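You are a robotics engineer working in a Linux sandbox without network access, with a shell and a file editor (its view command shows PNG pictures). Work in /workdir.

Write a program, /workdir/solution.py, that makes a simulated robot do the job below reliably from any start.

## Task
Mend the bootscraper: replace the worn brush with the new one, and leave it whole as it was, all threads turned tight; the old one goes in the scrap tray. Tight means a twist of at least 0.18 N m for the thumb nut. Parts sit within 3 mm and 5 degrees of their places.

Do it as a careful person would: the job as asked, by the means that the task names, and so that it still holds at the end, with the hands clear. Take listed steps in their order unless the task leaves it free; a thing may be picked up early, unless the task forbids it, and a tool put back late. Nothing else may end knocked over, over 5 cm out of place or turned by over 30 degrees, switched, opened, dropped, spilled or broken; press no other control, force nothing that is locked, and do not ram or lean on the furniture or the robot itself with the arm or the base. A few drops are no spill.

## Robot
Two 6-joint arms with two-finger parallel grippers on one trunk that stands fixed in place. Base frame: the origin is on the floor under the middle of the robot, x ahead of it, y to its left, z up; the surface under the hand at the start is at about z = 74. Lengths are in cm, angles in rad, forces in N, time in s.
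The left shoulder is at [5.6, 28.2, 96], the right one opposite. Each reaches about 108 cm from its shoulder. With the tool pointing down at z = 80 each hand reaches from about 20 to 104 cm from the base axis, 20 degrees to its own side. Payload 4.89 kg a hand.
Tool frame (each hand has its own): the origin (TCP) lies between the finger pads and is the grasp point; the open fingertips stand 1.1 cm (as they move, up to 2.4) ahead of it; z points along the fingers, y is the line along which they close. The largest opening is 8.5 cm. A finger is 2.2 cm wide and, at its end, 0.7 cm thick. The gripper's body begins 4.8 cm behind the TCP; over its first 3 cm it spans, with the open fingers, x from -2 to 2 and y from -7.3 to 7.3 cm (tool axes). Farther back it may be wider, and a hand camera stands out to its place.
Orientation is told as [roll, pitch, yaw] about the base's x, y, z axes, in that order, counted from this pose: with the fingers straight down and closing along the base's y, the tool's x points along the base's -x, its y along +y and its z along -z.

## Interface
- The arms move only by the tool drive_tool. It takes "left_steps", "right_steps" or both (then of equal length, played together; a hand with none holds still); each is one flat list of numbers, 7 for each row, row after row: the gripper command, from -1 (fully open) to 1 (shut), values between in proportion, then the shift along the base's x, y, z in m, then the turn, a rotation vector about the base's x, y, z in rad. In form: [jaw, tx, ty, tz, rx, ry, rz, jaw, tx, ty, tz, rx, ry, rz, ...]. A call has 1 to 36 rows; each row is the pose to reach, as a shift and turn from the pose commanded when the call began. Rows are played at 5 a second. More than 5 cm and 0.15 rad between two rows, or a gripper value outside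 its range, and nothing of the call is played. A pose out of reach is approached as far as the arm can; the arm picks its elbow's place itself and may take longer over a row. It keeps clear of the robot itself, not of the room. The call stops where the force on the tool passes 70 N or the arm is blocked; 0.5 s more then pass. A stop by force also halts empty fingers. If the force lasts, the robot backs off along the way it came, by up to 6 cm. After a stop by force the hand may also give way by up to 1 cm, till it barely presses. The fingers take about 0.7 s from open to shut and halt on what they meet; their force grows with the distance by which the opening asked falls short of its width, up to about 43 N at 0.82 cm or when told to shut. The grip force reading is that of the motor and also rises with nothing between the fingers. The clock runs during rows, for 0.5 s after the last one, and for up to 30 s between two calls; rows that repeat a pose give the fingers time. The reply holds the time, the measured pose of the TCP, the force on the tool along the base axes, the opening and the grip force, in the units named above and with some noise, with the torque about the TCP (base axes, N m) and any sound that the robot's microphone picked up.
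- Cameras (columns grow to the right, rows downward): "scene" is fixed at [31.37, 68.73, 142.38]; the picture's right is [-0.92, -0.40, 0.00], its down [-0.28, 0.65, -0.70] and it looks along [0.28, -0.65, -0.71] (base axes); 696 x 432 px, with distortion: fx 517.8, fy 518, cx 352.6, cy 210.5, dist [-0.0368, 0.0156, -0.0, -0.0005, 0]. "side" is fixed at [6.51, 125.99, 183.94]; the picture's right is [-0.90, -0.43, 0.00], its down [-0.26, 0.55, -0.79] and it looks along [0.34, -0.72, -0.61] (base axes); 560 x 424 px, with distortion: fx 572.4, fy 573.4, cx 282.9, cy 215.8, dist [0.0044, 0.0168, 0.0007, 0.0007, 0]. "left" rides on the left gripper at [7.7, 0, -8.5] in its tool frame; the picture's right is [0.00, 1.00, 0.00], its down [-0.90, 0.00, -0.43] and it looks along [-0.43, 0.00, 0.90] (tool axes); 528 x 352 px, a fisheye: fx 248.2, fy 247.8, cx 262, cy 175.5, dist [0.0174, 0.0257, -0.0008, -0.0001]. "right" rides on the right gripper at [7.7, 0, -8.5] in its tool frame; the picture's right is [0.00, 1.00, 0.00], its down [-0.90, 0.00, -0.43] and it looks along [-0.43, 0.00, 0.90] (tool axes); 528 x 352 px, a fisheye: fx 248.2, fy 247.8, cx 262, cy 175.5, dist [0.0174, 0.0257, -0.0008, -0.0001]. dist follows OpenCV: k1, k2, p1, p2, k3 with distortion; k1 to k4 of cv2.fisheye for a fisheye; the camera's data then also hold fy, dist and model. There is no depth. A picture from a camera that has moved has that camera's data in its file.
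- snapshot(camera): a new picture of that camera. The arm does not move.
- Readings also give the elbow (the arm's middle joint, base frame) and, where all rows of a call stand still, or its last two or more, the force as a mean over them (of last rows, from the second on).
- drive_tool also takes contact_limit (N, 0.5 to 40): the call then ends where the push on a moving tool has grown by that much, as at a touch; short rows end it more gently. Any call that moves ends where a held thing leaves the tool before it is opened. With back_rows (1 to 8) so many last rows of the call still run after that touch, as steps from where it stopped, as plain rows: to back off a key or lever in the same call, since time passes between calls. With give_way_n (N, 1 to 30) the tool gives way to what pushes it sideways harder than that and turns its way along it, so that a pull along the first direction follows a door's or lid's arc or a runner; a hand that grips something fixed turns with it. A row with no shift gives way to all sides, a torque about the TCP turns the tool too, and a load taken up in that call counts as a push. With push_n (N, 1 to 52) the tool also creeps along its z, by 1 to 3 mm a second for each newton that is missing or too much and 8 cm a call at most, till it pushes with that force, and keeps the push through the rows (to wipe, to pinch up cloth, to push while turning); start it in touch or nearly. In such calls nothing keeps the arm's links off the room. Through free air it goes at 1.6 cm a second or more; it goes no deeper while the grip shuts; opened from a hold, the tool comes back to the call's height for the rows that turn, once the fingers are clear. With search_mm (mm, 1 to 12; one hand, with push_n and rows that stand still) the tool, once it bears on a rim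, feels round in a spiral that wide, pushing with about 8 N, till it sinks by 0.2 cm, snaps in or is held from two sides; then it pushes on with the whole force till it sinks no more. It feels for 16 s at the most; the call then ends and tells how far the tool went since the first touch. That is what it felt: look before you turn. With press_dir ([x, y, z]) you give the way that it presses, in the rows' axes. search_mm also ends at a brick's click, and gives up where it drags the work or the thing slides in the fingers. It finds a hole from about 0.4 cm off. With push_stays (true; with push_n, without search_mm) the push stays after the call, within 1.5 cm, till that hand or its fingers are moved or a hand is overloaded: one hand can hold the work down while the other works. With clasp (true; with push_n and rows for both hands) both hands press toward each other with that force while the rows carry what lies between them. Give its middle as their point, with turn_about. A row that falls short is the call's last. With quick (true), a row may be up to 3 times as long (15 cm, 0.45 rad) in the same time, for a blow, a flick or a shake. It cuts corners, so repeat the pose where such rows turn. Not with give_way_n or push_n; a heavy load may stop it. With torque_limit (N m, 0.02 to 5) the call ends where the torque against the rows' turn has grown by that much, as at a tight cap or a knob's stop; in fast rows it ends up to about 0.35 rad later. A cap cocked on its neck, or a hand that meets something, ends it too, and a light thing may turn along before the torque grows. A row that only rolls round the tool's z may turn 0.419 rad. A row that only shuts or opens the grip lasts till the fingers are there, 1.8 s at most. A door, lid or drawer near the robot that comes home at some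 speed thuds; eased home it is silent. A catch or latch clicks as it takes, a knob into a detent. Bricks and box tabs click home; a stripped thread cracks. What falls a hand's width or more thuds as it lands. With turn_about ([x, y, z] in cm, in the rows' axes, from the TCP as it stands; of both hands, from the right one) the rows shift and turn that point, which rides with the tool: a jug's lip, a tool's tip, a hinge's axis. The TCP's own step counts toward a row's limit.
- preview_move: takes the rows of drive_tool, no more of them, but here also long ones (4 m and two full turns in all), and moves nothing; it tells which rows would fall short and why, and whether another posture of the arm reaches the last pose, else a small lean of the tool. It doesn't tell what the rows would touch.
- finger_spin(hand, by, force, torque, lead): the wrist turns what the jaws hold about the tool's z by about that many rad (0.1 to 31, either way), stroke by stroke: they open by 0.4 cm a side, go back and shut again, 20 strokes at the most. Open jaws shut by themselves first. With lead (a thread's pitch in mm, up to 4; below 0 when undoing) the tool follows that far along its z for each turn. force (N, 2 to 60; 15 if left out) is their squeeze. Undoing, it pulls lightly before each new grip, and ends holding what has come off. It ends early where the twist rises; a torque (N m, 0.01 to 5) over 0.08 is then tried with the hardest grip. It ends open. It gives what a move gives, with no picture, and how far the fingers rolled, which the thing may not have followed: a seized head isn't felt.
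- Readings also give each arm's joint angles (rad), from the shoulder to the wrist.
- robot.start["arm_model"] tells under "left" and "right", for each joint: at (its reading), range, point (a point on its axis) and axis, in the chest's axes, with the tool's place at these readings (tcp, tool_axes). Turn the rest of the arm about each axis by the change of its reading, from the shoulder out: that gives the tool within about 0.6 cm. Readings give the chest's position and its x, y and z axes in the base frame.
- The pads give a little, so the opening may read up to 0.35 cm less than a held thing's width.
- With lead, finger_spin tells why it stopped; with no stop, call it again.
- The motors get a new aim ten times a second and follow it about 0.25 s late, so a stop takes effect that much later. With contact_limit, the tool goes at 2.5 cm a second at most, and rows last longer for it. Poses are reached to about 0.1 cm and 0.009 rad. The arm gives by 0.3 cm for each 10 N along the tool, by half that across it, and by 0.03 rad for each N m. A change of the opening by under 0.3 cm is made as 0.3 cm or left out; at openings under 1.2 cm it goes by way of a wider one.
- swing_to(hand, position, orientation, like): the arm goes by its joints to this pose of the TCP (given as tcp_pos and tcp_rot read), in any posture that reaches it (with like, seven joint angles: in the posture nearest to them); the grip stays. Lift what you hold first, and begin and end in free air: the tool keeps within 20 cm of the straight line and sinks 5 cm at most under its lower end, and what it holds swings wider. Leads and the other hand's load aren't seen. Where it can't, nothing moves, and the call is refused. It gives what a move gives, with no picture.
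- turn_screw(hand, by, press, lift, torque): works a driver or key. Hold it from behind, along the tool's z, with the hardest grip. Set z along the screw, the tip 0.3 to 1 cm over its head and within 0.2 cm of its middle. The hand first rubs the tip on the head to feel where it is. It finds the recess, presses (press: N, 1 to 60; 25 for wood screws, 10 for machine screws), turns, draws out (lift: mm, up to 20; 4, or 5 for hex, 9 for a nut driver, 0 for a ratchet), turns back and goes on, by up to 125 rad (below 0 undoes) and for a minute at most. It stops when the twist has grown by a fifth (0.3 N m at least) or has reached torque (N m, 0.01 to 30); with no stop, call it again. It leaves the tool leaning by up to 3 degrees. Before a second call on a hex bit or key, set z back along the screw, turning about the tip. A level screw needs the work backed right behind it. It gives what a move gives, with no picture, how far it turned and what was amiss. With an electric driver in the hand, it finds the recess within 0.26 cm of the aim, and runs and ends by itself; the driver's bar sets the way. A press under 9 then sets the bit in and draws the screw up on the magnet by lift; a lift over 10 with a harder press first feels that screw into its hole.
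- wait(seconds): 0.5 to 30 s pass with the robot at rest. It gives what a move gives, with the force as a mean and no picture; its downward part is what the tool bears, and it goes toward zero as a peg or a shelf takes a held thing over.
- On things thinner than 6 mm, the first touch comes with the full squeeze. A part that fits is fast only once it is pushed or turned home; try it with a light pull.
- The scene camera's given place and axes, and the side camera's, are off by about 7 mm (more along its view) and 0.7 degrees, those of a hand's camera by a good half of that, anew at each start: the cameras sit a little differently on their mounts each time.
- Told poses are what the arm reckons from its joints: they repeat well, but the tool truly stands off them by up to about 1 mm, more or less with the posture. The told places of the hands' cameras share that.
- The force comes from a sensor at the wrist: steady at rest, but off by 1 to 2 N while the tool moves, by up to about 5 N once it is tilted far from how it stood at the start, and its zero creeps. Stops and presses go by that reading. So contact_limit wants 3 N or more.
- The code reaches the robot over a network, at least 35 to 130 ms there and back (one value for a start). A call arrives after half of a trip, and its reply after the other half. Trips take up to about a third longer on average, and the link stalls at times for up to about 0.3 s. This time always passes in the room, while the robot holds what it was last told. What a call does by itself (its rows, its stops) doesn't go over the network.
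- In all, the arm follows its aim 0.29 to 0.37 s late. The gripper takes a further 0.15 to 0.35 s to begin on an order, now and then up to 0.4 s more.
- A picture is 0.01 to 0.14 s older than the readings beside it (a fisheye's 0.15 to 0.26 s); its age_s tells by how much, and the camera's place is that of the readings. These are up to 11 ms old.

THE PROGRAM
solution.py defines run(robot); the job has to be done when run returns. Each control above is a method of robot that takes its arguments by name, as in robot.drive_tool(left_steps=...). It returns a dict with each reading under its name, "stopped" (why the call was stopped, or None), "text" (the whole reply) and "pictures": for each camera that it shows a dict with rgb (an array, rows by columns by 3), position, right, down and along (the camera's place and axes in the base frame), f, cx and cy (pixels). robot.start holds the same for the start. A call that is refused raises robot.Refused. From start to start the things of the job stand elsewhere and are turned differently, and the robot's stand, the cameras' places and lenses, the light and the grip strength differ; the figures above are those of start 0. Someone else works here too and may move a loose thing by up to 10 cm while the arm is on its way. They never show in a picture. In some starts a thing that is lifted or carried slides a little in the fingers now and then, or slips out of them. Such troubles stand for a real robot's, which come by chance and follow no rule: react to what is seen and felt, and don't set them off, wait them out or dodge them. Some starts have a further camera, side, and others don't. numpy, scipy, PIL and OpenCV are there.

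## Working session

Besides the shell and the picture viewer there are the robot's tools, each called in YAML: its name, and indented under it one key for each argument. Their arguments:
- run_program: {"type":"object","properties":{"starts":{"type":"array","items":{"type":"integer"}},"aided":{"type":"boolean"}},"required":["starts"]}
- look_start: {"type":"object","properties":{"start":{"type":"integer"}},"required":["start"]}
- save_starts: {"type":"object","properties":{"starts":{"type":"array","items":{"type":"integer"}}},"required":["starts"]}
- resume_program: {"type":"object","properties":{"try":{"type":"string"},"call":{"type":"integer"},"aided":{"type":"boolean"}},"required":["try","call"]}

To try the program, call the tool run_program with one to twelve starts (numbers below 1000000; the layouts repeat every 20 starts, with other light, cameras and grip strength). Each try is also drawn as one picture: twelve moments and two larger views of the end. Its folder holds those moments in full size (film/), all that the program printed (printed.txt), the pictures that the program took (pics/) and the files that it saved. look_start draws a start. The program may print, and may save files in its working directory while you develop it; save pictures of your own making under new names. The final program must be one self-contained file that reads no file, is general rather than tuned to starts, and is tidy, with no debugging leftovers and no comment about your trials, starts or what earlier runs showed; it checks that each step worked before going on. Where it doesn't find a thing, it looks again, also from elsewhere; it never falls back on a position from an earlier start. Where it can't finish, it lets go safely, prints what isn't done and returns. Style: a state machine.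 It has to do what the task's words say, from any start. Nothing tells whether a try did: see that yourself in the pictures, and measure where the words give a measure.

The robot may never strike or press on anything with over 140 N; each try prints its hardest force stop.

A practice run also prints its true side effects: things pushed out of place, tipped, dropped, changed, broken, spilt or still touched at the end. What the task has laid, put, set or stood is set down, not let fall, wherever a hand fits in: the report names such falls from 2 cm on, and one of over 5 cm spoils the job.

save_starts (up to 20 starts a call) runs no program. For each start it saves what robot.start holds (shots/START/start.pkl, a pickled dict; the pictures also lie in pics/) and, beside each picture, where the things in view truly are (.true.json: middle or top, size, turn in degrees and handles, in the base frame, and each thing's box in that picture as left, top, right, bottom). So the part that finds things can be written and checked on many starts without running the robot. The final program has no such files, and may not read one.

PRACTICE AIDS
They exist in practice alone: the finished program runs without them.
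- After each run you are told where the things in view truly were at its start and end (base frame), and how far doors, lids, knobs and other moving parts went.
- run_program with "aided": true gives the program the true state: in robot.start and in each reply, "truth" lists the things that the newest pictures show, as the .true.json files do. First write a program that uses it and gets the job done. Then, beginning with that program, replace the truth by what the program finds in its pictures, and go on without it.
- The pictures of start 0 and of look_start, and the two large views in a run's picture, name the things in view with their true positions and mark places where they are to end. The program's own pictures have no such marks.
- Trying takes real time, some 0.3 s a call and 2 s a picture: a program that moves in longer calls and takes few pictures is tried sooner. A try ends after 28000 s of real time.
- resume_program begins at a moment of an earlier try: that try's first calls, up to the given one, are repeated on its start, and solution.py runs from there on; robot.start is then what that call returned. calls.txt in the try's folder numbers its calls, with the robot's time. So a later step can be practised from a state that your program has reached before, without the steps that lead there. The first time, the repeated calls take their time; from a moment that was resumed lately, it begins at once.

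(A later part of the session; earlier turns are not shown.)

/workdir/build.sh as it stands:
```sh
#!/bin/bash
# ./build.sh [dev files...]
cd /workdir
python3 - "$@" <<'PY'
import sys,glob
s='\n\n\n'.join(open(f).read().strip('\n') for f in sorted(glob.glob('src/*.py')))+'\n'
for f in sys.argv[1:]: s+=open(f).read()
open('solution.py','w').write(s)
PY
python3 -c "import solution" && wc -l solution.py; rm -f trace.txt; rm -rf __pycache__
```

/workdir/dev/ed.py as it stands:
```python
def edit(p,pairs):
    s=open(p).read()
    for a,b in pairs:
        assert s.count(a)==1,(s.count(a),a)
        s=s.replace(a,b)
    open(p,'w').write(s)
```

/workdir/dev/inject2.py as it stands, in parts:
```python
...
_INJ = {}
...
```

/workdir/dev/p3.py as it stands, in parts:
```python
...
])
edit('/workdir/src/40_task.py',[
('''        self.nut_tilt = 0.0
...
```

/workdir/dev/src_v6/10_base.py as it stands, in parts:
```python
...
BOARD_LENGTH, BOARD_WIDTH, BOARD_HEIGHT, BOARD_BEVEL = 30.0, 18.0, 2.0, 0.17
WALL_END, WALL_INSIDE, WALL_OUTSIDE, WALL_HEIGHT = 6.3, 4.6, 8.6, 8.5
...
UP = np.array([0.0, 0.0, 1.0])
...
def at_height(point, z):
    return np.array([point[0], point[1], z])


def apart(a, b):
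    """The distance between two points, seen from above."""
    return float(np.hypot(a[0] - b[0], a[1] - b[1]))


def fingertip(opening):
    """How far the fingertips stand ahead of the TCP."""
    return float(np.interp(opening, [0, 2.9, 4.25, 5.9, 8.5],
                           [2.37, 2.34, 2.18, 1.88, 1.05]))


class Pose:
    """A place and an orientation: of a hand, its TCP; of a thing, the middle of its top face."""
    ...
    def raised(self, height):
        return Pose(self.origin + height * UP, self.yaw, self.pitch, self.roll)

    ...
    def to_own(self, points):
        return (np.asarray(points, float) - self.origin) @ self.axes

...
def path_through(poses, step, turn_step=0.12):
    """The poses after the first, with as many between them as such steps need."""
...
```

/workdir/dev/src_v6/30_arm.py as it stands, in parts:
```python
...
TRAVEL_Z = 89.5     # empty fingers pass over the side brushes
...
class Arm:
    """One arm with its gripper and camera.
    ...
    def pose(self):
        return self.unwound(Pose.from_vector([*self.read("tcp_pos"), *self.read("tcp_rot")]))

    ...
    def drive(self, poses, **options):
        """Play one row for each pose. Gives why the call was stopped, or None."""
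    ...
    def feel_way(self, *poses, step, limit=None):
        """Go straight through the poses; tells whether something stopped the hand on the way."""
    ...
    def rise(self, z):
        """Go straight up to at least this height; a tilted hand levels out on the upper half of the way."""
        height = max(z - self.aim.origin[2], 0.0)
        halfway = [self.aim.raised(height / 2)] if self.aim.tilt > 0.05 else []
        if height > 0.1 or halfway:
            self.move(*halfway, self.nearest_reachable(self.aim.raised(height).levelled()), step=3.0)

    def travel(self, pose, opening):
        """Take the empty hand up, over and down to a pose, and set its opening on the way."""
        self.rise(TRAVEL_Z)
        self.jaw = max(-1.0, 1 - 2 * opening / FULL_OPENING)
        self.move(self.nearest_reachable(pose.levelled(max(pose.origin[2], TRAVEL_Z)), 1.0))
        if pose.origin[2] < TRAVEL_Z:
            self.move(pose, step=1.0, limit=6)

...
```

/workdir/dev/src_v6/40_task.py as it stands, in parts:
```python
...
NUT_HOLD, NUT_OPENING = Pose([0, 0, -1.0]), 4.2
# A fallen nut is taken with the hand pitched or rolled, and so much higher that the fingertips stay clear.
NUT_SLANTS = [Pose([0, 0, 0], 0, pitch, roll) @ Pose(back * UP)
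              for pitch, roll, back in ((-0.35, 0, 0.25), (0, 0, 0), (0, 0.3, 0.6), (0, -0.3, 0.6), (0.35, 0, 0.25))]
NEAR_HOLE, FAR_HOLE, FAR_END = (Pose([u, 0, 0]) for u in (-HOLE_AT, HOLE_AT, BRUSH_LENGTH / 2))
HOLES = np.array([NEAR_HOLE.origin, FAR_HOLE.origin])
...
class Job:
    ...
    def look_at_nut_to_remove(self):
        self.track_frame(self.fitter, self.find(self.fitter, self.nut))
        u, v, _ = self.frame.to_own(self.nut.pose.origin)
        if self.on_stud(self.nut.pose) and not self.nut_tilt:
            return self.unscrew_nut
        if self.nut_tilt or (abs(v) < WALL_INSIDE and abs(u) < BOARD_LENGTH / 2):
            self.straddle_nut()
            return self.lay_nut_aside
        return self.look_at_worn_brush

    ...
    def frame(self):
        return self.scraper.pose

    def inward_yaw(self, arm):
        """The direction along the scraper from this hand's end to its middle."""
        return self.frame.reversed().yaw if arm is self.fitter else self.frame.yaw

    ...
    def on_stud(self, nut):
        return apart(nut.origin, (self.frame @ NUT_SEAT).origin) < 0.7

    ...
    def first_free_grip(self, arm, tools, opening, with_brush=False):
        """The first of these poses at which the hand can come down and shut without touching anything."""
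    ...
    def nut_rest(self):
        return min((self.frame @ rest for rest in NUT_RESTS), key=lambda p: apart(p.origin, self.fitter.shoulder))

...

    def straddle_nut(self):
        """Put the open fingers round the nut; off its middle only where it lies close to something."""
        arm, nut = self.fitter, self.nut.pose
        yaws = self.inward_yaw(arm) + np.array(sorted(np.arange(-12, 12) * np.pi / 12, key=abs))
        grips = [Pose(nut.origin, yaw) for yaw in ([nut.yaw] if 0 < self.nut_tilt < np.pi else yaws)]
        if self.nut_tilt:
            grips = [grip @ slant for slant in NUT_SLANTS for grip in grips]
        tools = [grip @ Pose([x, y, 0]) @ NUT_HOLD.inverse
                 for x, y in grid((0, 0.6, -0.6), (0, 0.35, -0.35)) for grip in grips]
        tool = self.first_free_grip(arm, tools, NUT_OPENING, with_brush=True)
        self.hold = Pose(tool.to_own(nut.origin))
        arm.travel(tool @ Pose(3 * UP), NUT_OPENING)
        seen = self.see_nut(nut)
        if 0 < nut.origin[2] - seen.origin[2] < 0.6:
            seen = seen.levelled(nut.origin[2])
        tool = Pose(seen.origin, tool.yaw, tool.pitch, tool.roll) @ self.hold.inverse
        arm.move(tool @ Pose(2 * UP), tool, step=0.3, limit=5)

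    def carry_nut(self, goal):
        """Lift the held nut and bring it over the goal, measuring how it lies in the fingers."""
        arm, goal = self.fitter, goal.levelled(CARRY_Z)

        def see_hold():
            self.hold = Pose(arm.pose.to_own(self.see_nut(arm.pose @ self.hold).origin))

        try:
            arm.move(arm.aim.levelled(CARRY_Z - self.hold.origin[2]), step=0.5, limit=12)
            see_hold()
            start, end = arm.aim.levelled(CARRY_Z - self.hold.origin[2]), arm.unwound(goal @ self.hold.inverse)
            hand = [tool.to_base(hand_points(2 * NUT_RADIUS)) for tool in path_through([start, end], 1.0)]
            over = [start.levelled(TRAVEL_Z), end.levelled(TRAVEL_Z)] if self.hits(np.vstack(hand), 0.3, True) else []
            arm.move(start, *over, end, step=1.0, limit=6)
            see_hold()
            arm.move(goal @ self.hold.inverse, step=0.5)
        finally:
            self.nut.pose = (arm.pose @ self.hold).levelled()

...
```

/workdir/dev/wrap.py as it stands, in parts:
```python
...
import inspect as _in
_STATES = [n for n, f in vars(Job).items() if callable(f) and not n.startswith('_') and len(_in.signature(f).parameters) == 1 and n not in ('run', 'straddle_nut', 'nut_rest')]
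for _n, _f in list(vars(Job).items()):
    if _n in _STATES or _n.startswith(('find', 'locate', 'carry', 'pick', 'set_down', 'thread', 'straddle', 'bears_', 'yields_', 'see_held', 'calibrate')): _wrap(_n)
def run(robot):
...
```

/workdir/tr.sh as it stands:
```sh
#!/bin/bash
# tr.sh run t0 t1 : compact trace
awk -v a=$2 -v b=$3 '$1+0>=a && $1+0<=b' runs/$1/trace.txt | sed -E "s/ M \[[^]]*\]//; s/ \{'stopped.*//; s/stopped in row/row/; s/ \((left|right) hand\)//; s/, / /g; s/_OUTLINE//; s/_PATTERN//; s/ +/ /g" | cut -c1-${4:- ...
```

```bash
cd /workdir && cat > /tmp/e1.py <<'EOF'
import sys; sys.path.insert(0,'dev')
from ed import edit
edit('src/40_task.py',[
('''# A fallen nut is taken with the hand pitched or rolled, and so much higher that the fingertips stay clear.
NUT_SLANTS = [Pose([0, 0, 0], 0, pitch, roll) @ Pose(back * UP)
              for pitch, roll, back in ((-0.35, 0, 0.25), (0, 0, 0), (0, 0.3, 0.6), (0, -0.3, 0.6), (0.35, 0, 0.25))]
''','''# A fallen nut is best taken with the hand pitched, and so much higher that the fingertips stay clear.
NUT_SLANTS = [Pose([0, 0, 0], 0, pitch) @ Pose(back * UP) for pitch, back in ((-0.35, 0.25), (0, 0), (0.35, 0.25))]
'''),
('''        u, v, _ = self.frame.to_own(self.nut.pose.origin)
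        if self.on_stud(self.nut.pose) and not self.nut_tilt:
            return self.unscrew_nut
        if self.nut_tilt or (abs(v) < WALL_INSIDE and abs(u) < BOARD_LENGTH / 2):
''','''        if self.on_stud(self.nut.pose) and not self.nut_tilt:
            return self.unscrew_nut
        if self.nut_tilt or apart(self.nut.pose.origin, self.nut_rest().origin) > 1.5:
'''),
('''    def straddle_nut(self):
        """Put the open fingers round the nut; off its middle only where it lies close to something."""
        arm, nut = self.fitter, self.nut.pose
        yaws = self.inward_yaw(arm) + np.array(sorted(np.arange(-12, 12) * np.pi / 12, key=abs))
        grips = [Pose(nut.origin, yaw) for yaw in ([nut.yaw] if 0 < self.nut_tilt < np.pi else yaws)]
''','''    def all_round_nut(self):
        """The nut's place at each yaw that the hand may come with, the handiest first."""
        turns = sorted(np.arange(-12, 12) * np.pi / 12, key=abs)
        return [Pose(self.nut.pose.origin, self.inward_yaw(self.fitter) + angle) for angle in turns]

    def straddle_nut(self):
        """Put the open fingers round the nut; off its middle only where it lies close to something."""
        arm, nut = self.fitter, self.nut.pose
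        grips = [nut] if 0 < self.nut_tilt < np.pi else self.all_round_nut()
'''),
('''        tool = self.first_free_grip(arm, tools, NUT_OPENING, with_brush=True)
        self.hold''','''        try:
            tool = self.first_free_grip(arm, tools, NUT_OPENING, with_brush=True)
        except Setback:
            self.drag_nut_clear()
            raise
        self.hold'''),
('''    def carry_nut(self, goal):''','''    def drag_nut_clear(self):
        """Press lightly on the nut with the fingers shut, and draw it away from the scraper's middle."""
        arm, away = self.fitter, at_height(self.nut.pose.origin - self.frame.origin, 0)
        tools = [place @ Pose([x, 0, fingertip(0)]) for x in (0, -0.8) for place in self.all_round_nut()]
        tool = self.first_free_grip(arm, tools, 1.5, with_brush=True)
        arm.travel(tool.raised(2.5), 0.0)
        if arm.feel_way(tool.raised(-0.5), step=0.12, limit=3):
            goal = Pose(arm.aim.origin + 3 * away / np.linalg.norm(away), arm.aim.yaw)
            arm.drive(path_through([arm.aim, goal], 0.3), push_n=4)
            arm.aim = arm.pose
        arm.rise(TRAVEL_Z)

    def carry_nut(self, goal):'''),
])
EOF
python3 /tmp/e1.py; sed -i "s/'straddle_nut', 'nut_rest')/'straddle_nut', 'nut_rest', 'all_round_nut', 'drag_nut_clear')/; s/'bears_', /'bears_', 'drag', /" dev/wrap.py
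./tr.sh 048_start164 315 335 150; python3 dev/mkresume.py 048_start174 782.5 look_at_nut_to_fit && echo "_i2 = Job.__init__
def _init3(s, r): _i2(s, r); s.wary = True; s.to_do.pop(s.new, None)
Job.__init__ = _init3" > dev/wary.py && ./build.sh dev/wrap.py dev/resume.py dev/wary.py
```

```text
 315.0 #71 drive r 3 co12 [64.98 -10.97 82.9] [0.003 0.0 2.955] F [-0.3 0.0 -0.5] w 2.65 43.1 
 316.1 TRUTH thumb nut [64.9 -11.0 81.1] -122.0 0
 316.1 look 17 right [64.97 -10.97 82.88 | 0.2 0.0 169.31]
 316.1 search NUT 0.68 [65.48 -10.37 81.90 | 0.0 0.0 169.31]
 316.1 best NUT 1.00 n1 [64.90 -10.97 81.98 | 0.1 0.4 169.31] moved [0.08 0.01 0.08 | -0.1 0.4 0.00]
 317.3 #74 drive r 2 co6 [64.43 -11.13 82.84] [0.003 0.0 2.85] F [-0.3 -0.6 -0.5] w 2.65 43.1 
 318.8 #75 drive r 2 [64.43 -11.14 82.84] [0.003 0.0 2.85] F [-0.2 -0.4 0.0] w 3.2 0.0 
 320.4 #76 drive r 3 [64.43 -11.15 82.84] [0.003 0.0 2.85] F [-0.4 -0.3 -0.1] w 0.0 32.1 
 320.4 PRINT INJECTED lay_nut_aside [11.57 -0.64 5.32 | 0.2 -0.0 -115.85]
 320.4 PRINT lay_nut_aside: the right hand lost what it held
 322.1 #77 drive r 3 [64.43 -11.15 82.84] [0.003 0.0 2.85] F [-0.1 -0.3 -0.1] w 1.48 0.1 
 322.1 >> look_at_nut_to_remove
 322.1 > find right nut
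 323.6 #78 drive r 4 [64.47 -11.15 89.53] [0.003 0.0 2.85] F [-0.4 -0.3 -0.2] w 1.48 0.1 
 327.1 #79 drive r 14 [62.43 -10.57 94.49] [-0.003 0.0 1.22] F [-0.6 -0.6 -0.4] w 8.5 0.0 
 330.6 #80 drive r 14 [60.49 -10.02 99.0] [-0.002 -0.004 -0.287] F [-0.3 -0.7 -0.2] w 8.46 0.1 
 331.6 TRUTH thumb nut [60.9 -10.8 77.4] -72.0 180
 331.6 look 18 right [60.49 -10.02 98.99 | -0.1 -0.1 -16.33]
 331.6 search NUT 0.79 [61.35 -10.54 78.20 | 0.0 0.0 99.14]
1557 solution.py
```

resume_program:
  try: "048_start174"
  call: 368
  aided: true

```text
start 174: the program ran to its end; ended at 1392 s after 236 calls; force stops 0; side effects: none; picture: runs/049_start174/film.png
truly, at the start (base frame, cm): scraper frame middle [52.8, -3.8, 79.8], turned -85.0 degrees; new brush middle [43.3, -35.8, 76.6], turned -86.0 degrees; thumb nut middle [53.7, -15.2, 79.0], turned -85.0 degrees; worn brush middle [52.8, -3.8, 78.6], turned -85.0 degrees; scrap tray top [53.1, 20.0, 75.0], turned -2.0 degrees; scraper leaflet middle [82.7, -19.2, 87.3], turned -89.0 degrees; scrap tray middle [53.1, 20.0, 75.9], turned -2.0 degrees; scraper kit board middle [52.1, -6.0, 74.3], turned -92.0 degrees
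truly, at the end (base frame, cm): scraper frame middle [52.8, -3.8, 79.8], turned -85.0 degrees; new brush middle [52.8, -3.9, 78.6], turned -85.0 degrees; thumb nut middle [53.7, -15.2, 79.0], turned 100.0 degrees; worn brush middle [53.0, 19.9, 77.0], turned -2.0 degrees; scrap tray top [53.1, 20.0, 75.0], turned -2.0 degrees; scraper leaflet middle [82.7, -19.2, 87.3], turned -89.0 degrees; scrap tray middle [53.1, 20.0, 75.9], turned -2.0 degrees; scraper kit board middle [52.1, -6.0, 74.3], turned -92.0 degrees
837 look_at_nut_to_fit: there is no room for a grip
889 look_at_nut_to_fit: there is no room for a grip
941 look_at_nut_to_fit: there is no room for a grip
994 look_at_nut_to_fit: there is no room for a grip
1392 Done. The nut bears a twist of 0.25 N m without turning.
```

```bash
cd /workdir && ./tr.sh 049_start174 780 1130 150 | grep -v "look [0-9]\|search\|fit BOARD" | grep -A7 "drag_nut\|TRUTH" | grep "drag\|TRUTH\|pu4\|co3"
```

```text
 783.5 TRUTH scraper frame [52.8 -3.8 79.8] -85.0 0
 783.5 TRUTH new brush [52.8 -3.9 78.6] -85.0 0
 783.5 TRUTH thumb nut [59.7 -19.6 75.8] -47.0 46
 783.5 TRUTH worn brush [52.9 19.9 77.0] -2.0 0
 783.5 TRUTH scraper kit board [52.1 -6.0 74.3] -92.0 0
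 783.5 TRUTH scraper leaflet [82.7 -19.2 87.3] -89.0 0
 783.5 TRUTH scrap tray [53.1 19.9 75.9] -2.0 0
 816.0 > drag_nut_clear
 832.9 #29 drive r 14 co3 [59.94 -20.33 79.61] [0.002 0.0 1.651] F [-1.1 0.5 0.5] w 0.0 23.0 row 14: TOUCH
 835.8 #30 drive r 11 pu4 [61.17 -23.08 78.06] [0.002 0.0 1.651] F [-1.1 0.6 -0.3] w 0.0 23.3 
 868.3 > drag_nut_clear
 885.1 #54 drive r 14 co3 [59.95 -20.4 79.6] [0.002 -0.002 1.651] F [-0.9 0.2 0.1] w 0.0 18.7 row 14: TOUCH
 888.1 #55 drive r 11 pu4 [61.15 -23.11 78.02] [0.002 0.003 1.651] F [-0.9 0.3 0.1] w 0.0 18.5 
 896.8 TRUTH thumb nut [59.7 -19.6 75.8] -47.0 45
 920.6 > drag_nut_clear
 937.5 #79 drive r 14 co3 [59.89 -20.37 79.63] [-0.004 -0.003 1.649] F [-1.3 0.2 0.4] w 0.0 28.2 row 14: TOUCH
 940.2 #80 drive r 10 pu4 [61.13 -23.16 78.17] [0.005 -0.002 1.649] F [-1.2 0.2 0.0] w 0.0 27.9 
 972.7 > drag_nut_clear
 989.4 #104 drive r 14 co3 [59.81 -19.61 79.62] [0.007 -0.002 1.653] F [-0.8 0.1 0.6] w 0.0 24.7 row 14: TOUCH
 992.3 #105 drive r 11 pu4 [60.99 -22.33 79.63] [-0.003 0.002 1.651] F [-1.2 0.6 0.0] w 0.0 25.0 
1001.0 TRUTH thumb nut [60.2 -20.8 75.9] 60.0 90
1082.7 TRUTH thumb nut [48.3 -17.4 77.4] 115.0 0
```

```bash
cd /workdir && cat > /tmp/e2.py <<'EOF'
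import sys; sys.path.insert(0,'dev')
from ed import edit
edit('src/40_task.py',[
('''Pose([x, 0, fingertip(0)]) for x in (0, -0.8)''','''Pose([x, 0, fingertip(0) + 0.5]) for x in (0, -0.8)'''),
('''        arm.travel(tool.raised(2.5), 0.0)
        if arm.feel_way(tool.raised(-0.5), step=0.12, limit=3):''','''        arm.travel(tool.raised(2.0), 0.0)
        if arm.feel_way(tool.raised(-1.0), step=0.12, limit=3):'''),
])
EOF
python3 /tmp/e2.py; python3 dev/mkresume.py 048_start174 782.5 look_at_nut_to_fit start_nut && ./build.sh dev/wrap.py dev/resume.py dev/wary.py
```

```text
1557 solution.py
```

resume_program:
  try: "048_start174"
  call: 368
  aided: true

```text
start 174: the program ran to its end; ended at 1031 s after 138 calls; force stops 0; side effects: none; picture: runs/050_start174/film.png
truly, at the start (base frame, cm): scraper frame middle [52.8, -3.8, 79.8], turned -85.0 degrees; new brush middle [43.3, -35.8, 76.6], turned -86.0 degrees; thumb nut middle [53.7, -15.2, 79.0], turned -85.0 degrees; worn brush middle [52.8, -3.8, 78.6], turned -85.0 degrees; scrap tray top [53.1, 20.0, 75.0], turned -2.0 degrees; scraper leaflet middle [82.7, -19.2, 87.3], turned -89.0 degrees; scrap tray middle [53.1, 20.0, 75.9], turned -2.0 degrees; scraper kit board middle [52.1, -6.0, 74.3], turned -92.0 degrees
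truly, at the end (base frame, cm): scraper frame middle [52.8, -3.8, 79.8], turned -85.0 degrees; new brush middle [52.8, -3.9, 78.6], turned -85.0 degrees; thumb nut middle [47.9, -16.5, 77.4], turned 136.0 degrees; worn brush middle [52.9, 19.9, 77.0], turned -2.0 degrees; scrap tray top [53.1, 19.9, 75.0], turned -2.0 degrees; scraper leaflet middle [82.7, -19.2, 87.3], turned -89.0 degrees; scrap tray middle [53.1, 19.9, 75.9], turned -2.0 degrees; scraper kit board middle [52.1, -6.0, 74.3], turned -92.0 degrees
837 look_at_nut_to_fit: there is no room for a grip
1030 Not done: the nut isn't tightened on the new brush
```

```bash
cd /workdir && python3 dev/mkresume.py 048_start164 322.1 look_at_nut_to_remove look_at_worn_brush && ./build.sh dev/wrap.py dev/resume.py dev/wary.py
```

```text
1557 solution.py
```

resume_program:
  try: "048_start164"
  call: 77
  aided: true

```text
start 164: the program ran to its end; ended at 503 s after 92 calls; force stops 0; side effects: none; picture: runs/051_start164/film.png
truly, at the start (base frame, cm): scraper frame middle [63.1, 0.4, 79.8], turned -81.0 degrees; new brush middle [59.6, -21.3, 76.6], turned 0.0 degrees; thumb nut middle [65.0, -11.0, 79.0], turned -81.0 degrees; worn brush middle [63.1, 0.4, 78.6], turned -81.0 degrees; scrap tray top [64.5, 27.8, 75.0], turned -1.0 degrees; scrap tray middle [64.5, 27.8, 75.9], turned -1.0 degrees; scraper kit board middle [64.2, 1.8, 74.3], turned -91.0 degrees
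truly, at the end (base frame, cm): scraper frame middle [63.1, 0.4, 79.8], turned -81.0 degrees; new brush middle [59.6, -21.3, 76.6], turned 0.0 degrees; thumb nut middle [58.8, -13.5, 77.4], turned -9.0 degrees; worn brush middle [63.2, 0.4, 78.6], turned -81.0 degrees; scrap tray top [64.5, 27.8, 75.0], turned -1.0 degrees; scrap tray middle [64.5, 27.8, 75.9], turned -1.0 degrees; scraper kit board middle [64.2, 1.8, 74.3], turned -91.0 degrees
502 Not done: the nut isn't tightened on the new brush
```

```bash
cd /workdir && for r in 050_start174 051_start164; do ./tr.sh $r 0 1130 150 | grep "drag\|TRUTH thumb\|pu4\|co3\|PRINT\|>>"; echo; done; cat dev/judge.py
```

```text
 783.5 TRUTH thumb nut [59.7 -19.6 75.8] -47.0 46
 783.5 >> look_at_nut_to_fit
 815.9 > drag_nut_clear
 832.7 #29 drive r 14 co3 [59.85 -19.51 79.61] [0.002 0.003 1.65] F [-1.0 0.1 0.3] w 0.0 26.8 row 14: TOUCH
 835.6 #30 drive r 11 pu4 [61.11 -22.31 79.59] [0.0 -0.001 1.65] F [-1.4 0.9 2.0] w 0.0 26.9 
 837.3 PRINT look_at_nut_to_fit: there is no room for a grip
 839.0 >> look_at_nut_to_fit
 844.3 TRUTH thumb nut [60.2 -21.0 76.0] 65.0 90
 886.4 >> lay_nut_aside
 888.3 >> stand_nut_up
 915.5 >> look_at_nut_to_remove
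 926.7 TRUTH thumb nut [47.9 -16.5 77.4] 136.0 0
 945.0 >> look_at_worn_brush
 962.6 >> look_at_new_brush
 982.3 >> look_at_nut_to_fit
1030.9 PRINT Not done: the nut isn't tightened on the new brush

 323.1 TRUTH thumb nut [60.9 -10.8 77.4] -72.0 180
 323.1 >> look_at_nut_to_remove
 375.9 >> lay_nut_aside
 377.8 >> stand_nut_up
 402.8 >> look_at_nut_to_remove
 413.7 TRUTH thumb nut [60.1 -12.3 78.0] 17.0 90
 442.0 >> lay_nut_aside
 443.9 >> stand_nut_up
 462.4 >> look_at_nut_to_remove
 473.4 TRUTH thumb nut [58.8 -13.5 77.4] -9.0 0
 502.6 PRINT Not done: the nut isn't tightened on the new brush

import sys,glob,re,os
# prints setbacks and durations for a batch
for d in sorted(glob.glob('runs/%s_start*'%sys.argv[1])):
    L=[l.strip() for l in open(d+'/trace.txt') if ' PRINT ' in l]
    print(os.path.basename(d), ' | '.join(re.sub(r' PRINT','',l)[:70] for l in L))
```

```bash
cd /workdir && cat > dev/inject3.py <<'EOF'

# ---- dev: nut drops only, twice in each carrying state (after inject2.py)
_PLAN = {'lay_nut_aside': (0.2, 5.5), 'start_nut': (0.3, 6)}
_AGAIN = dict(_PLAN)
_drive2 = Arm.drive
def _drive3(s, poses, **o):
    st = _ST.get('state')
    if 'plan' in _INJ and st in _AGAIN and st not in _INJ['plan'] and s.load is not None:
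        _INJ['plan'][st] = _INJ['rng'].uniform(*_AGAIN.pop(st))
    return _drive2(s, poses, **o)
Arm.drive = _drive3
EOF
./build.sh dev/wrap.py dev/inject2.py dev/inject3.py
```

```text
1572 solution.py
```

run_program:
  starts: [180,181,182,183,184,185,186,187,188,189,190,191]
  aided: true

```text
start 180: the program ran to its end; ended at 1157 s after 468 calls; force stops 0; side effects: none; picture: runs/052_start180/film.png
truly, at the start (base frame, cm): scraper frame middle [60.2, 5.3, 79.8], turned -98.0 degrees; new brush middle [58.1, -24.5, 76.6], turned -123.0 degrees; thumb nut middle [58.6, -6.1, 79.0], turned -98.0 degrees; worn brush middle [60.2, 5.3, 78.6], turned -98.0 degrees; scrap tray top [64.2, 34.0, 75.0], turned -2.0 degrees; scrap tray middle [64.2, 34.0, 75.9], turned -2.0 degrees; scraper kit board middle [63.4, 8.0, 74.3], turned -92.0 degrees
truly, at the end (base frame, cm): scraper frame middle [60.2, 5.3, 79.8], turned -98.0 degrees; new brush middle [60.2, 5.3, 78.6], turned -98.0 degrees; thumb nut middle [58.6, -6.1, 79.0], turned 87.0 degrees; worn brush middle [64.2, 34.0, 77.0], turned -2.0 degrees; scrap tray top [64.2, 34.0, 75.0], turned -2.0 degrees; scrap tray middle [64.2, 34.0, 75.9], turned -2.0 degrees; scraper kit board middle [63.4, 8.0, 74.3], turned -92.0 degrees
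279 INJECTED lay_nut_aside [11.71 -1.42 5.30 | -0.2 -0.1 -109.17]
279 lay_nut_aside: the right hand lost what it held
702 INJECTED start_nut [12.69 -4.31 5.32 | 0.2 -0.1 179.94]
702 start_nut: the right hand lost what it held
758 INJECTED start_nut [11.85 -1.19 5.23 | 0.1 -0.1 -159.43]
758 start_nut: the right hand lost what it held
1156 Done. The nut bears a twist of 0.25 N m without turning.

start 181: the program ran to its end; ended at 1300 s after 654 calls; force stops 0; side effects: none; picture: runs/052_start181/film.png
truly, at the start (base frame, cm): scraper frame middle [59.5, -12.2, 79.8], turned -105.0 degrees; new brush middle [60.3, -45.3, 76.6], turned 69.0 degrees; thumb nut middle [56.5, -23.3, 79.0], turned -105.0 degrees; worn brush middle [59.5, -12.2, 78.6], turned -105.0 degrees; scrap tray top [61.0, 13.5, 75.0], turned 0.0 degrees; scrap tray middle [61.0, 13.5, 75.9], turned 0.0 degrees; scraper leaflet middle [89.0, -5.1, 87.3], turned -93.0 degrees; scraper kit board middle [61.1, -12.5, 74.3], turned -90.0 degrees
truly, at the end (base frame, cm): scraper frame middle [59.5, -12.2, 79.8], turned -105.0 degrees; new brush middle [59.5, -12.3, 78.6], turned 75.0 degrees; thumb nut middle [55.0, -23.0, 79.2], turned 141.0 degrees; worn brush middle [61.0, 13.5, 77.0], turned 0.0 degrees; scrap tray top [61.0, 13.5, 75.0], turned 0.0 degrees; scrap tray middle [61.0, 13.5, 75.9], turned 0.0 degrees; scraper leaflet middle [89.0, -5.1, 87.3], turned -93.0 degrees; scraper kit board middle [61.1, -12.5, 74.3], turned -90.0 degrees
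280 INJECTED lay_nut_aside [12.14 -5.21 5.32 | -0.3 0.1 -166.63]
280 lay_nut_aside: the right hand lost what it held
330 INJECTED lay_nut_aside [12.17 -4.65 5.30 | 0.1 -0.2 -119.93]
330 lay_nut_aside: the right hand lost what it held
470 scrap_worn_brush: the left hand lost what it held
610 fit_new_brush: the right hand lost what it held
751 INJECTED start_nut [11.98 -3.47 5.36 | -0.0 -0.2 -179.87]
751 start_nut: the right hand lost what it held
928 INJECTED start_nut [11.62 -0.87 5.27 | 0.2 0.3 179.91]
928 start_nut: the right hand lost what it held
968 look_at_nut_to_fit: the nut isn't where it should be
1008 look_at_nut_to_fit: the nut isn't where it should be
1048 look_at_nut_to_fit: the nut isn't where it should be
1088 look_at_nut_to_fit: the nut isn't where it should be
1128 look_at_nut_to_fit: the nut isn't where it should be
1168 look_at_nut_to_fit: the nut isn't where it should be
1208 look_at_nut_to_fit: the nut isn't where it should be
1248 look_at_nut_to_fit: the nut isn't where it should be
1287 look_at_nut_to_fit: the nut isn't where it should be
1300 Not done: the nut isn't tightened on the new brush

start 182: the program ran to its end; ended at 781 s after 363 calls; force stops 0; side effects: none; picture: runs/052_start182/film.png
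truly, at the start (base frame, cm): scraper frame middle [59.0, -9.0, 79.8], turned -93.0 degrees; new brush middle [54.2, -31.1, 76.6], turned -176.0 degrees; thumb nut middle [58.4, -20.5, 79.0], turned -93.0 degrees; worn brush middle [59.0, -9.0, 78.6], turned -93.0 degrees; scrap tray top [59.9, 20.9, 75.0], turned 0.0 degrees; scrap tray middle [59.9, 20.9, 75.9], turned 0.0 degrees; scraper kit board middle [59.8, -5.1, 74.3], turned -90.0 degrees; scraper leaflet middle [90.1, -3.9, 87.3], turned -90.0 degrees
truly, at the end (base frame, cm): scraper frame middle [59.0, -9.0, 79.8], turned -93.0 degrees; new brush middle [54.2, -31.2, 76.6], turned -175.0 degrees; thumb nut middle [50.3, -28.0, 76.0], turned 101.0 degrees; worn brush middle [59.0, -9.0, 78.6], turned -93.0 degrees; scrap tray top [59.9, 20.9, 75.0], turned 0.0 degrees; scrap tray middle [59.9, 20.9, 75.9], turned 0.0 degrees; scraper kit board middle [59.8, -5.1, 74.3], turned -90.0 degrees; scraper leaflet middle [90.1, -3.9, 87.3], turned -90.0 degrees
275 INJECTED lay_nut_aside [11.64 -2.55 5.31 | -0.1 0.0 -135.62]
275 lay_nut_aside: the right hand lost what it held
397 INJECTED lay_nut_aside [14.02 -6.30 5.32 | 0.2 0.0 -179.91]
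397 lay_nut_aside: the right hand lost what it held
436 look_at_nut_to_remove: the right hand met something
481 look_at_nut_to_remove: the right hand met something
526 look_at_nut_to_remove: the right hand met something
566 look_at_nut_to_remove: the right hand met something
612 look_at_nut_to_remove: the right hand met something
650 look_at_nut_to_remove: the right hand met something
687 look_at_nut_to_remove: the right hand met something
733 look_at_nut_to_remove: the right hand met something
772 look_at_nut_to_remove: the right hand met something
781 Not done: the worn brush isn't in the tray; the new brush isn't fitted; the nut isn't tightened on the new brush

start 183: the program ran to its end; ended at 1275 s after 552 calls; force stops 0; side effects: none; picture: runs/052_start183/film.png
truly, at the start (base frame, cm): scraper frame middle [58.7, -5.3, 79.8], turned -83.0 degrees; new brush middle [55.9, -30.2, 76.6], turned -174.0 degrees; thumb nut middle [60.2, -16.7, 79.0], turned -83.0 degrees; worn brush middle [58.7, -5.3, 78.6], turned -83.0 degrees; scrap tray top [56.1, 24.0, 75.0], turned 2.0 degrees; scrap tray middle [56.1, 24.0, 75.9], turned 2.0 degrees; scraper kit board middle [56.9, -2.0, 74.3], turned -88.0 degrees
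truly, at the end (base frame, cm): scraper frame middle [58.8, -5.3, 79.8], turned -83.0 degrees; new brush middle [58.8, -5.3, 78.6], turned -83.0 degrees; thumb nut middle [60.2, -16.7, 79.0], turned -76.0 degrees; worn brush middle [56.0, 23.9, 77.0], turned 2.0 degrees; scrap tray top [56.1, 24.0, 75.0], turned 2.0 degrees; scrap tray middle [56.1, 24.0, 75.9], turned 2.0 degrees; scraper kit board middle [57.0, -2.0, 74.3], turned -88.0 degrees
308 INJECTED lay_nut_aside [12.12 -5.31 5.31 | 0.1 -0.1 180.00]
308 lay_nut_aside: the right hand lost what it held
587 INJECTED start_nut [11.62 -0.73 5.29 | -0.2 0.1 173.41]
587 start_nut: the right hand lost what it held
716 INJECTED lay_nut_aside [14.12 -6.73 5.33 | 0.0 -0.0 179.82]
716 lay_nut_aside: the right hand lost what it held
895 INJECTED start_nut [11.96 -3.58 5.30 | -0.0 0.0 179.78]
895 start_nut: the right hand lost what it held
1274 Done. The nut bears a twist of 0.25 N m without turning.

start 184: the program ran to its end; ended at 1276 s after 580 calls; force stops 0; side effects: none; picture: runs/052_start184/film.png
truly, at the start (base frame, cm): scraper frame middle [63.1, 0.4, 79.8], turned -81.0 degrees; new brush middle [59.6, -21.3, 76.6], turned 0.0 degrees; thumb nut middle [65.0, -11.0, 79.0], turned -81.0 degrees; worn brush middle [63.1, 0.4, 78.6], turned -81.0 degrees; scrap tray top [64.5, 27.8, 75.0], turned -1.0 degrees; scrap tray middle [64.5, 27.8, 75.9], turned -1.0 degrees; scraper kit board middle [64.2, 1.8, 74.3], turned -91.0 degrees
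truly, at the end (base frame, cm): scraper frame middle [63.1, 0.4, 79.8], turned -81.0 degrees; new brush middle [63.2, 0.4, 78.6], turned 99.0 degrees; thumb nut middle [65.0, -11.0, 79.0], turned -147.0 degrees; worn brush middle [64.3, 27.7, 77.0], turned -1.0 degrees; scrap tray top [64.5, 27.8, 75.0], turned -1.0 degrees; scrap tray middle [64.5, 27.8, 75.9], turned -1.0 degrees; scraper kit board middle [64.2, 1.8, 74.3], turned -91.0 degrees
282 INJECTED lay_nut_aside [12.18 -5.68 5.30 | -0.1 0.0 -173.68]
282 lay_nut_aside: the right hand lost what it held
563 INJECTED start_nut [11.61 -0.94 5.30 | 0.1 0.1 179.99]
563 start_nut: the right hand lost what it held
697 INJECTED lay_nut_aside [13.75 -6.91 5.28 | 0.0 0.0 179.85]
697 lay_nut_aside: the right hand lost what it held
894 INJECTED start_nut [12.12 -4.46 5.28 | 0.0 0.1 179.92]
894 start_nut: the right hand lost what it held
1275 Done. The nut bears a twist of 0.25 N m without turning.

start 185: the program ran to its end; ended at 1212 s after 506 calls; force stops 0; side effects: none; picture: runs/052_start185/film.png
truly, at the start (base frame, cm): scraper frame middle [82.6, -6.3, 79.8], turned -85.0 degrees; new brush middle [74.5, -31.1, 76.6], turned -6.0 degrees; thumb nut middle [83.6, -17.8, 79.0], turned -85.0 degrees; worn brush middle [82.6, -6.3, 78.6], turned -85.0 degrees; scrap tray top [79.6, 17.4, 75.0], turned 0.0 degrees; scrap tray middle [79.6, 17.4, 75.9], turned 0.0 degrees
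truly, at the end (base frame, cm): scraper frame middle [82.6, -6.3, 79.8], turned -85.0 degrees; new brush middle [82.6, -6.4, 78.6], turned 96.0 degrees; thumb nut middle [83.7, -17.8, 79.0], turned -84.0 degrees; worn brush middle [79.5, 17.3, 77.0], turned -1.0 degrees; scrap tray top [79.6, 17.4, 75.0], turned 0.0 degrees; scrap tray middle [79.6, 17.4, 75.9], turned 0.0 degrees
311 INJECTED lay_nut_aside [11.86 -2.70 5.33 | -0.2 0.3 -179.68]
311 lay_nut_aside: the right hand lost what it held
721 INJECTED start_nut [12.71 -4.59 5.28 | 0.2 0.1 179.94]
721 start_nut: the right hand lost what it held
774 INJECTED start_nut [12.24 -3.71 5.28 | -0.1 0.2 179.83]
774 start_nut: the right hand lost what it held
829 INJECTED lay_nut_aside [12.60 -4.57 5.33 | -0.1 0.2 -132.04]
829 lay_nut_aside: the right hand lost what it held
1211 Done. The nut bears a twist of 0.25 N m without turning.

start 186: the program ran to its end; ended at 1539 s after 684 calls; force stops 0; side effects: none; picture: runs/052_start186/film.png
truly, at the start (base frame, cm): scraper frame middle [58.4, -6.8, 79.8], turned -81.0 degrees; new brush middle [57.1, -26.9, 76.6], turned -2.0 degrees; thumb nut middle [60.3, -18.2, 79.0], turned -81.0 degrees; worn brush middle [58.4, -6.8, 78.6], turned -81.0 degrees; scrap tray top [58.6, 24.1, 75.0], turned -2.0 degrees; scrap tray middle [58.6, 24.1, 75.9], turned -2.0 degrees; scraper kit board middle [57.8, -1.9, 74.3], turned -92.0 degrees; scraper leaflet middle [89.2, 7.0, 87.3], turned -100.0 degrees
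truly, at the end (base frame, cm): scraper frame middle [58.4, -6.8, 79.8], turned -81.0 degrees; new brush middle [58.5, -6.8, 78.6], turned 99.0 degrees; thumb nut middle [60.2, -18.2, 79.0], turned 99.0 degrees; worn brush middle [58.5, 24.1, 77.0], turned -2.0 degrees; scrap tray top [58.6, 24.1, 75.0], turned -2.0 degrees; scrap tray middle [58.6, 24.1, 75.9], turned -2.0 degrees; scraper kit board middle [57.9, -1.9, 74.3], turned -92.0 degrees; scraper leaflet middle [89.2, 7.0, 87.3], turned -100.0 degrees
274 INJECTED lay_nut_aside [11.96 -3.45 5.34 | 0.0 -0.2 -153.32]
274 lay_nut_aside: the right hand lost what it held
329 INJECTED lay_nut_aside [11.98 -3.44 5.28 | 0.2 0.0 -105.20]
329 lay_nut_aside: the right hand lost what it held
498 scrap_worn_brush: the left hand lost what it held
728 INJECTED start_nut [11.58 -0.87 5.37 | -0.1 0.3 179.79]
728 start_nut: the right hand lost what it held
775 look_at_nut_to_fit: the right hand met something
824 lay_nut_aside: the nut isn't where it should be
1093 INJECTED start_nut [11.72 -0.98 5.33 | 0.1 -0.2 -179.86]
1093 start_nut: the right hand lost what it held
1138 start_nut: the right hand didn't get its grip
1538 Done. The nut bears a twist of 0.25 N m without turning.

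start 187: the program ran to its end; ended at 1286 s after 572 calls; force stops 0; side effects: none; picture: runs/052_start187/film.png
truly, at the start (base frame, cm): scraper frame middle [58.1, -6.2, 79.8], turned -92.0 degrees; new brush middle [54.1, -31.3, 76.6], turned -172.0 degrees; thumb nut middle [57.7, -17.7, 79.0], turned -92.0 degrees; worn brush middle [58.1, -6.2, 78.6], turned -92.0 degrees; scrap tray top [61.1, 25.9, 75.0], turned 0.0 degrees; scrap tray middle [61.1, 25.9, 75.9], turned 0.0 degrees; scraper kit board middle [60.9, -0.1, 74.3], turned -90.0 degrees; scraper leaflet middle [90.7, -7.8, 87.3], turned -86.0 degrees
truly, at the end (base frame, cm): scraper frame middle [58.1, -6.2, 79.8], turned -92.0 degrees; new brush middle [58.2, -6.2, 78.6], turned -92.0 degrees; thumb nut middle [57.7, -17.7, 79.0], turned 178.0 degrees; worn brush middle [61.2, 25.8, 77.0], turned -1.0 degrees; scrap tray top [61.1, 25.9, 75.0], turned 0.0 degrees; scrap tray middle [61.1, 25.9, 75.9], turned 0.0 degrees; scraper kit board middle [60.9, -0.1, 74.3], turned -90.0 degrees; scraper leaflet middle [90.7, -7.8, 87.3], turned -86.0 degrees
281 INJECTED lay_nut_aside [12.12 -5.18 5.32 | -0.1 -0.1 -166.44]
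281 lay_nut_aside: the right hand lost what it held
556 INJECTED start_nut [11.65 -1.45 5.30 | 0.2 0.2 167.20]
556 start_nut: the right hand lost what it held
670 INJECTED lay_nut_aside [13.71 -6.99 5.29 | 0.2 0.1 -179.91]
670 lay_nut_aside: the right hand lost what it held
844 INJECTED start_nut [11.64 -0.86 5.27 | 0.2 -0.0 179.96]
844 start_nut: the right hand lost what it held
1286 Done. The nut bears a twist of 0.25 N m without turning.

start 188: the program ran to its end; ended at 1402 s after 629 calls; force stops 0; side effects: none; picture: runs/052_start188/film.png
truly, at the start (base frame, cm): scraper frame middle [50.8, -14.9, 79.8], turned -90.0 degrees; new brush middle [48.9, -39.7, 76.6], turned 29.0 degrees; thumb nut middle [50.8, -26.4, 79.0], turned -90.0 degrees; worn brush middle [50.8, -14.9, 78.6], turned -90.0 degrees; scrap tray top [53.5, 13.1, 75.0], turned 2.0 degrees; scrap tray middle [53.5, 13.1, 75.9], turned 2.0 degrees; scraper kit board middle [54.6, -12.9, 74.3], turned -88.0 degrees; scraper leaflet middle [85.9, -10.1, 87.3], turned -88.0 degrees
truly, at the end (base frame, cm): scraper frame middle [50.8, -14.9, 79.8], turned -90.0 degrees; new brush middle [50.9, -14.9, 78.6], turned 90.0 degrees; thumb nut middle [50.8, -26.4, 79.0], turned 30.0 degrees; worn brush middle [53.4, 13.1, 77.0], turned 2.0 degrees; scrap tray top [53.5, 13.1, 75.0], turned 2.0 degrees; scrap tray middle [53.5, 13.1, 75.9], turned 2.0 degrees; scraper kit board middle [54.6, -12.9, 74.3], turned -88.0 degrees; scraper leaflet middle [85.9, -10.1, 87.3], turned -88.0 degrees
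277 INJECTED lay_nut_aside [12.21 -5.52 5.30 | -0.1 0.0 -173.17]
277 lay_nut_aside: the right hand lost what it held
524 look_at_nut_to_fit: the right hand met something
567 start_nut: the right hand lost what it held
619 INJECTED start_nut [11.70 -0.95 5.28 | 0.0 -0.2 179.96]
619 start_nut: the right hand lost what it held
671 stand_nut_up: the right hand lost what it held
729 stand_nut_up: the right hand lost what it held
981 INJECTED start_nut [11.72 -0.94 5.30 | -0.1 -0.2 179.90]
981 start_nut: the right hand lost what it held
1028 look_at_nut_to_fit: there is no room for a grip
1401 Done. The nut bears a twist of 0.25 N m without turning.

start 189: the program ran to its end; ended at 781 s after 275 calls; force stops 0; side effects: none; picture: runs/052_start189/film.png
truly, at the start (base frame, cm): scraper frame middle [73.2, -3.1, 79.8], turned -92.0 degrees; new brush middle [72.4, -36.6, 76.6], turned 38.0 degrees; thumb nut middle [72.8, -14.6, 79.0], turned -92.0 degrees; worn brush middle [73.2, -3.1, 78.6], turned -92.0 degrees; scrap tray top [70.7, 19.0, 75.0], turned -3.0 degrees; scrap tray middle [70.7, 19.0, 75.9], turned -3.0 degrees
truly, at the end (base frame, cm): scraper frame middle [73.2, -3.1, 79.8], turned -92.0 degrees; new brush middle [73.1, -3.1, 78.6], turned 88.0 degrees; thumb nut middle [72.8, -14.6, 79.0], turned 12.0 degrees; worn brush middle [70.7, 19.0, 77.0], turned -2.0 degrees; scrap tray top [70.7, 19.0, 75.0], turned -3.0 degrees; scrap tray middle [70.7, 19.0, 75.9], turned -3.0 degrees
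307 INJECTED lay_nut_aside [12.18 -5.28 5.31 | -0.1 -0.0 179.93]
307 lay_nut_aside: the right hand lost what it held
575 INJECTED start_nut [11.54 -0.01 5.29 | 0.3 -0.1 -179.93]
575 start_nut: the right hand lost what it held
781 Done. The nut bears a twist of 0.25 N m without turning.

start 190: the program ran to its end; ended at 1492 s after 640 calls; force stops 0; side effects: none; picture: runs/052_start190/film.png
truly, at the start (base frame, cm): scraper frame middle [63.8, -7.1, 79.8], turned -85.0 degrees; new brush middle [65.4, -36.5, 76.6], turned -174.0 degrees; thumb nut middle [64.9, -18.5, 79.0], turned -85.0 degrees; worn brush middle [63.8, -7.1, 78.6], turned -85.0 degrees; scrap tray top [66.7, 23.8, 75.0], turned 2.0 degrees; scrap tray middle [66.7, 23.8, 75.9], turned 2.0 degrees; scraper kit board middle [67.7, -2.1, 74.3], turned -88.0 degrees
truly, at the end (base frame, cm): scraper frame middle [63.8, -7.1, 79.8], turned -85.0 degrees; new brush middle [63.9, -7.1, 78.6], turned -85.0 degrees; thumb nut middle [64.9, -18.5, 79.0], turned 123.0 degrees; worn brush middle [66.6, 23.8, 77.0], turned 2.0 degrees; scrap tray top [66.7, 23.8, 75.0], turned 2.0 degrees; scrap tray middle [66.7, 23.8, 75.9], turned 2.0 degrees; scraper kit board middle [67.7, -2.1, 74.3], turned -88.0 degrees
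358 INJECTED lay_nut_aside [11.95 -3.48 5.31 | -0.1 0.2 -147.70]
358 lay_nut_aside: the right hand lost what it held
415 INJECTED lay_nut_aside [12.01 -3.48 5.26 | 0.2 0.2 -105.01]
415 lay_nut_aside: the right hand lost what it held
477 lay_nut_aside: the nut isn't where it should be
546 lay_nut_aside: the nut isn't where it should be
927 INJECTED start_nut [11.99 -4.34 5.31 | -0.1 0.0 179.79]
927 start_nut: the right hand lost what it held
1113 INJECTED start_nut [11.89 -3.56 5.24 | -0.2 0.2 179.99]
1113 start_nut: the right hand lost what it held
1491 Done. The nut bears a twist of 0.25 N m without turning.

start 191: the program ran to its end; ended at 1004 s after 396 calls; force stops 0; side effects: none; picture: runs/052_start191/film.png
truly, at the start (base frame, cm): scraper frame middle [66.0, -9.6, 79.8], turned -85.0 degrees; new brush middle [67.1, -38.3, 76.6], turned -145.0 degrees; thumb nut middle [67.0, -21.0, 79.0], turned -85.0 degrees; worn brush middle [66.0, -9.6, 78.6], turned -85.0 degrees; scrap tray top [68.9, 21.8, 75.0], turned 0.0 degrees; scrap tray middle [68.9, 21.8, 75.9], turned 0.0 degrees; scraper kit board middle [69.0, -4.2, 74.3], turned -90.0 degrees
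truly, at the end (base frame, cm): scraper frame middle [66.0, -9.6, 79.8], turned -85.0 degrees; new brush middle [66.0, -9.6, 78.6], turned -85.0 degrees; thumb nut middle [66.9, -21.0, 79.0], turned 123.0 degrees; worn brush middle [68.8, 21.8, 77.0], turned 0.0 degrees; scrap tray top [68.9, 21.8, 75.0], turned 0.0 degrees; scrap tray middle [68.9, 21.8, 75.9], turned 0.0 degrees; scraper kit board middle [69.0, -4.2, 74.3], turned -90.0 degrees
282 INJECTED lay_nut_aside [11.94 -3.41 5.35 | 0.0 0.1 -153.50]
282 lay_nut_aside: the right hand lost what it held
337 INJECTED lay_nut_aside [11.74 -3.44 5.30 | 0.0 -0.1 -104.97]
337 lay_nut_aside: the right hand lost what it held
693 INJECTED start_nut [11.68 -1.79 5.28 | -0.1 0.1 -179.92]
693 start_nut: the right hand lost what it held
743 INJECTED start_nut [11.75 -1.76 5.25 | 0.1 -0.1 -105.27]
743 start_nut: the right hand lost what it held
1004 Done. The nut bears a twist of 0.25 N m without turning.
```

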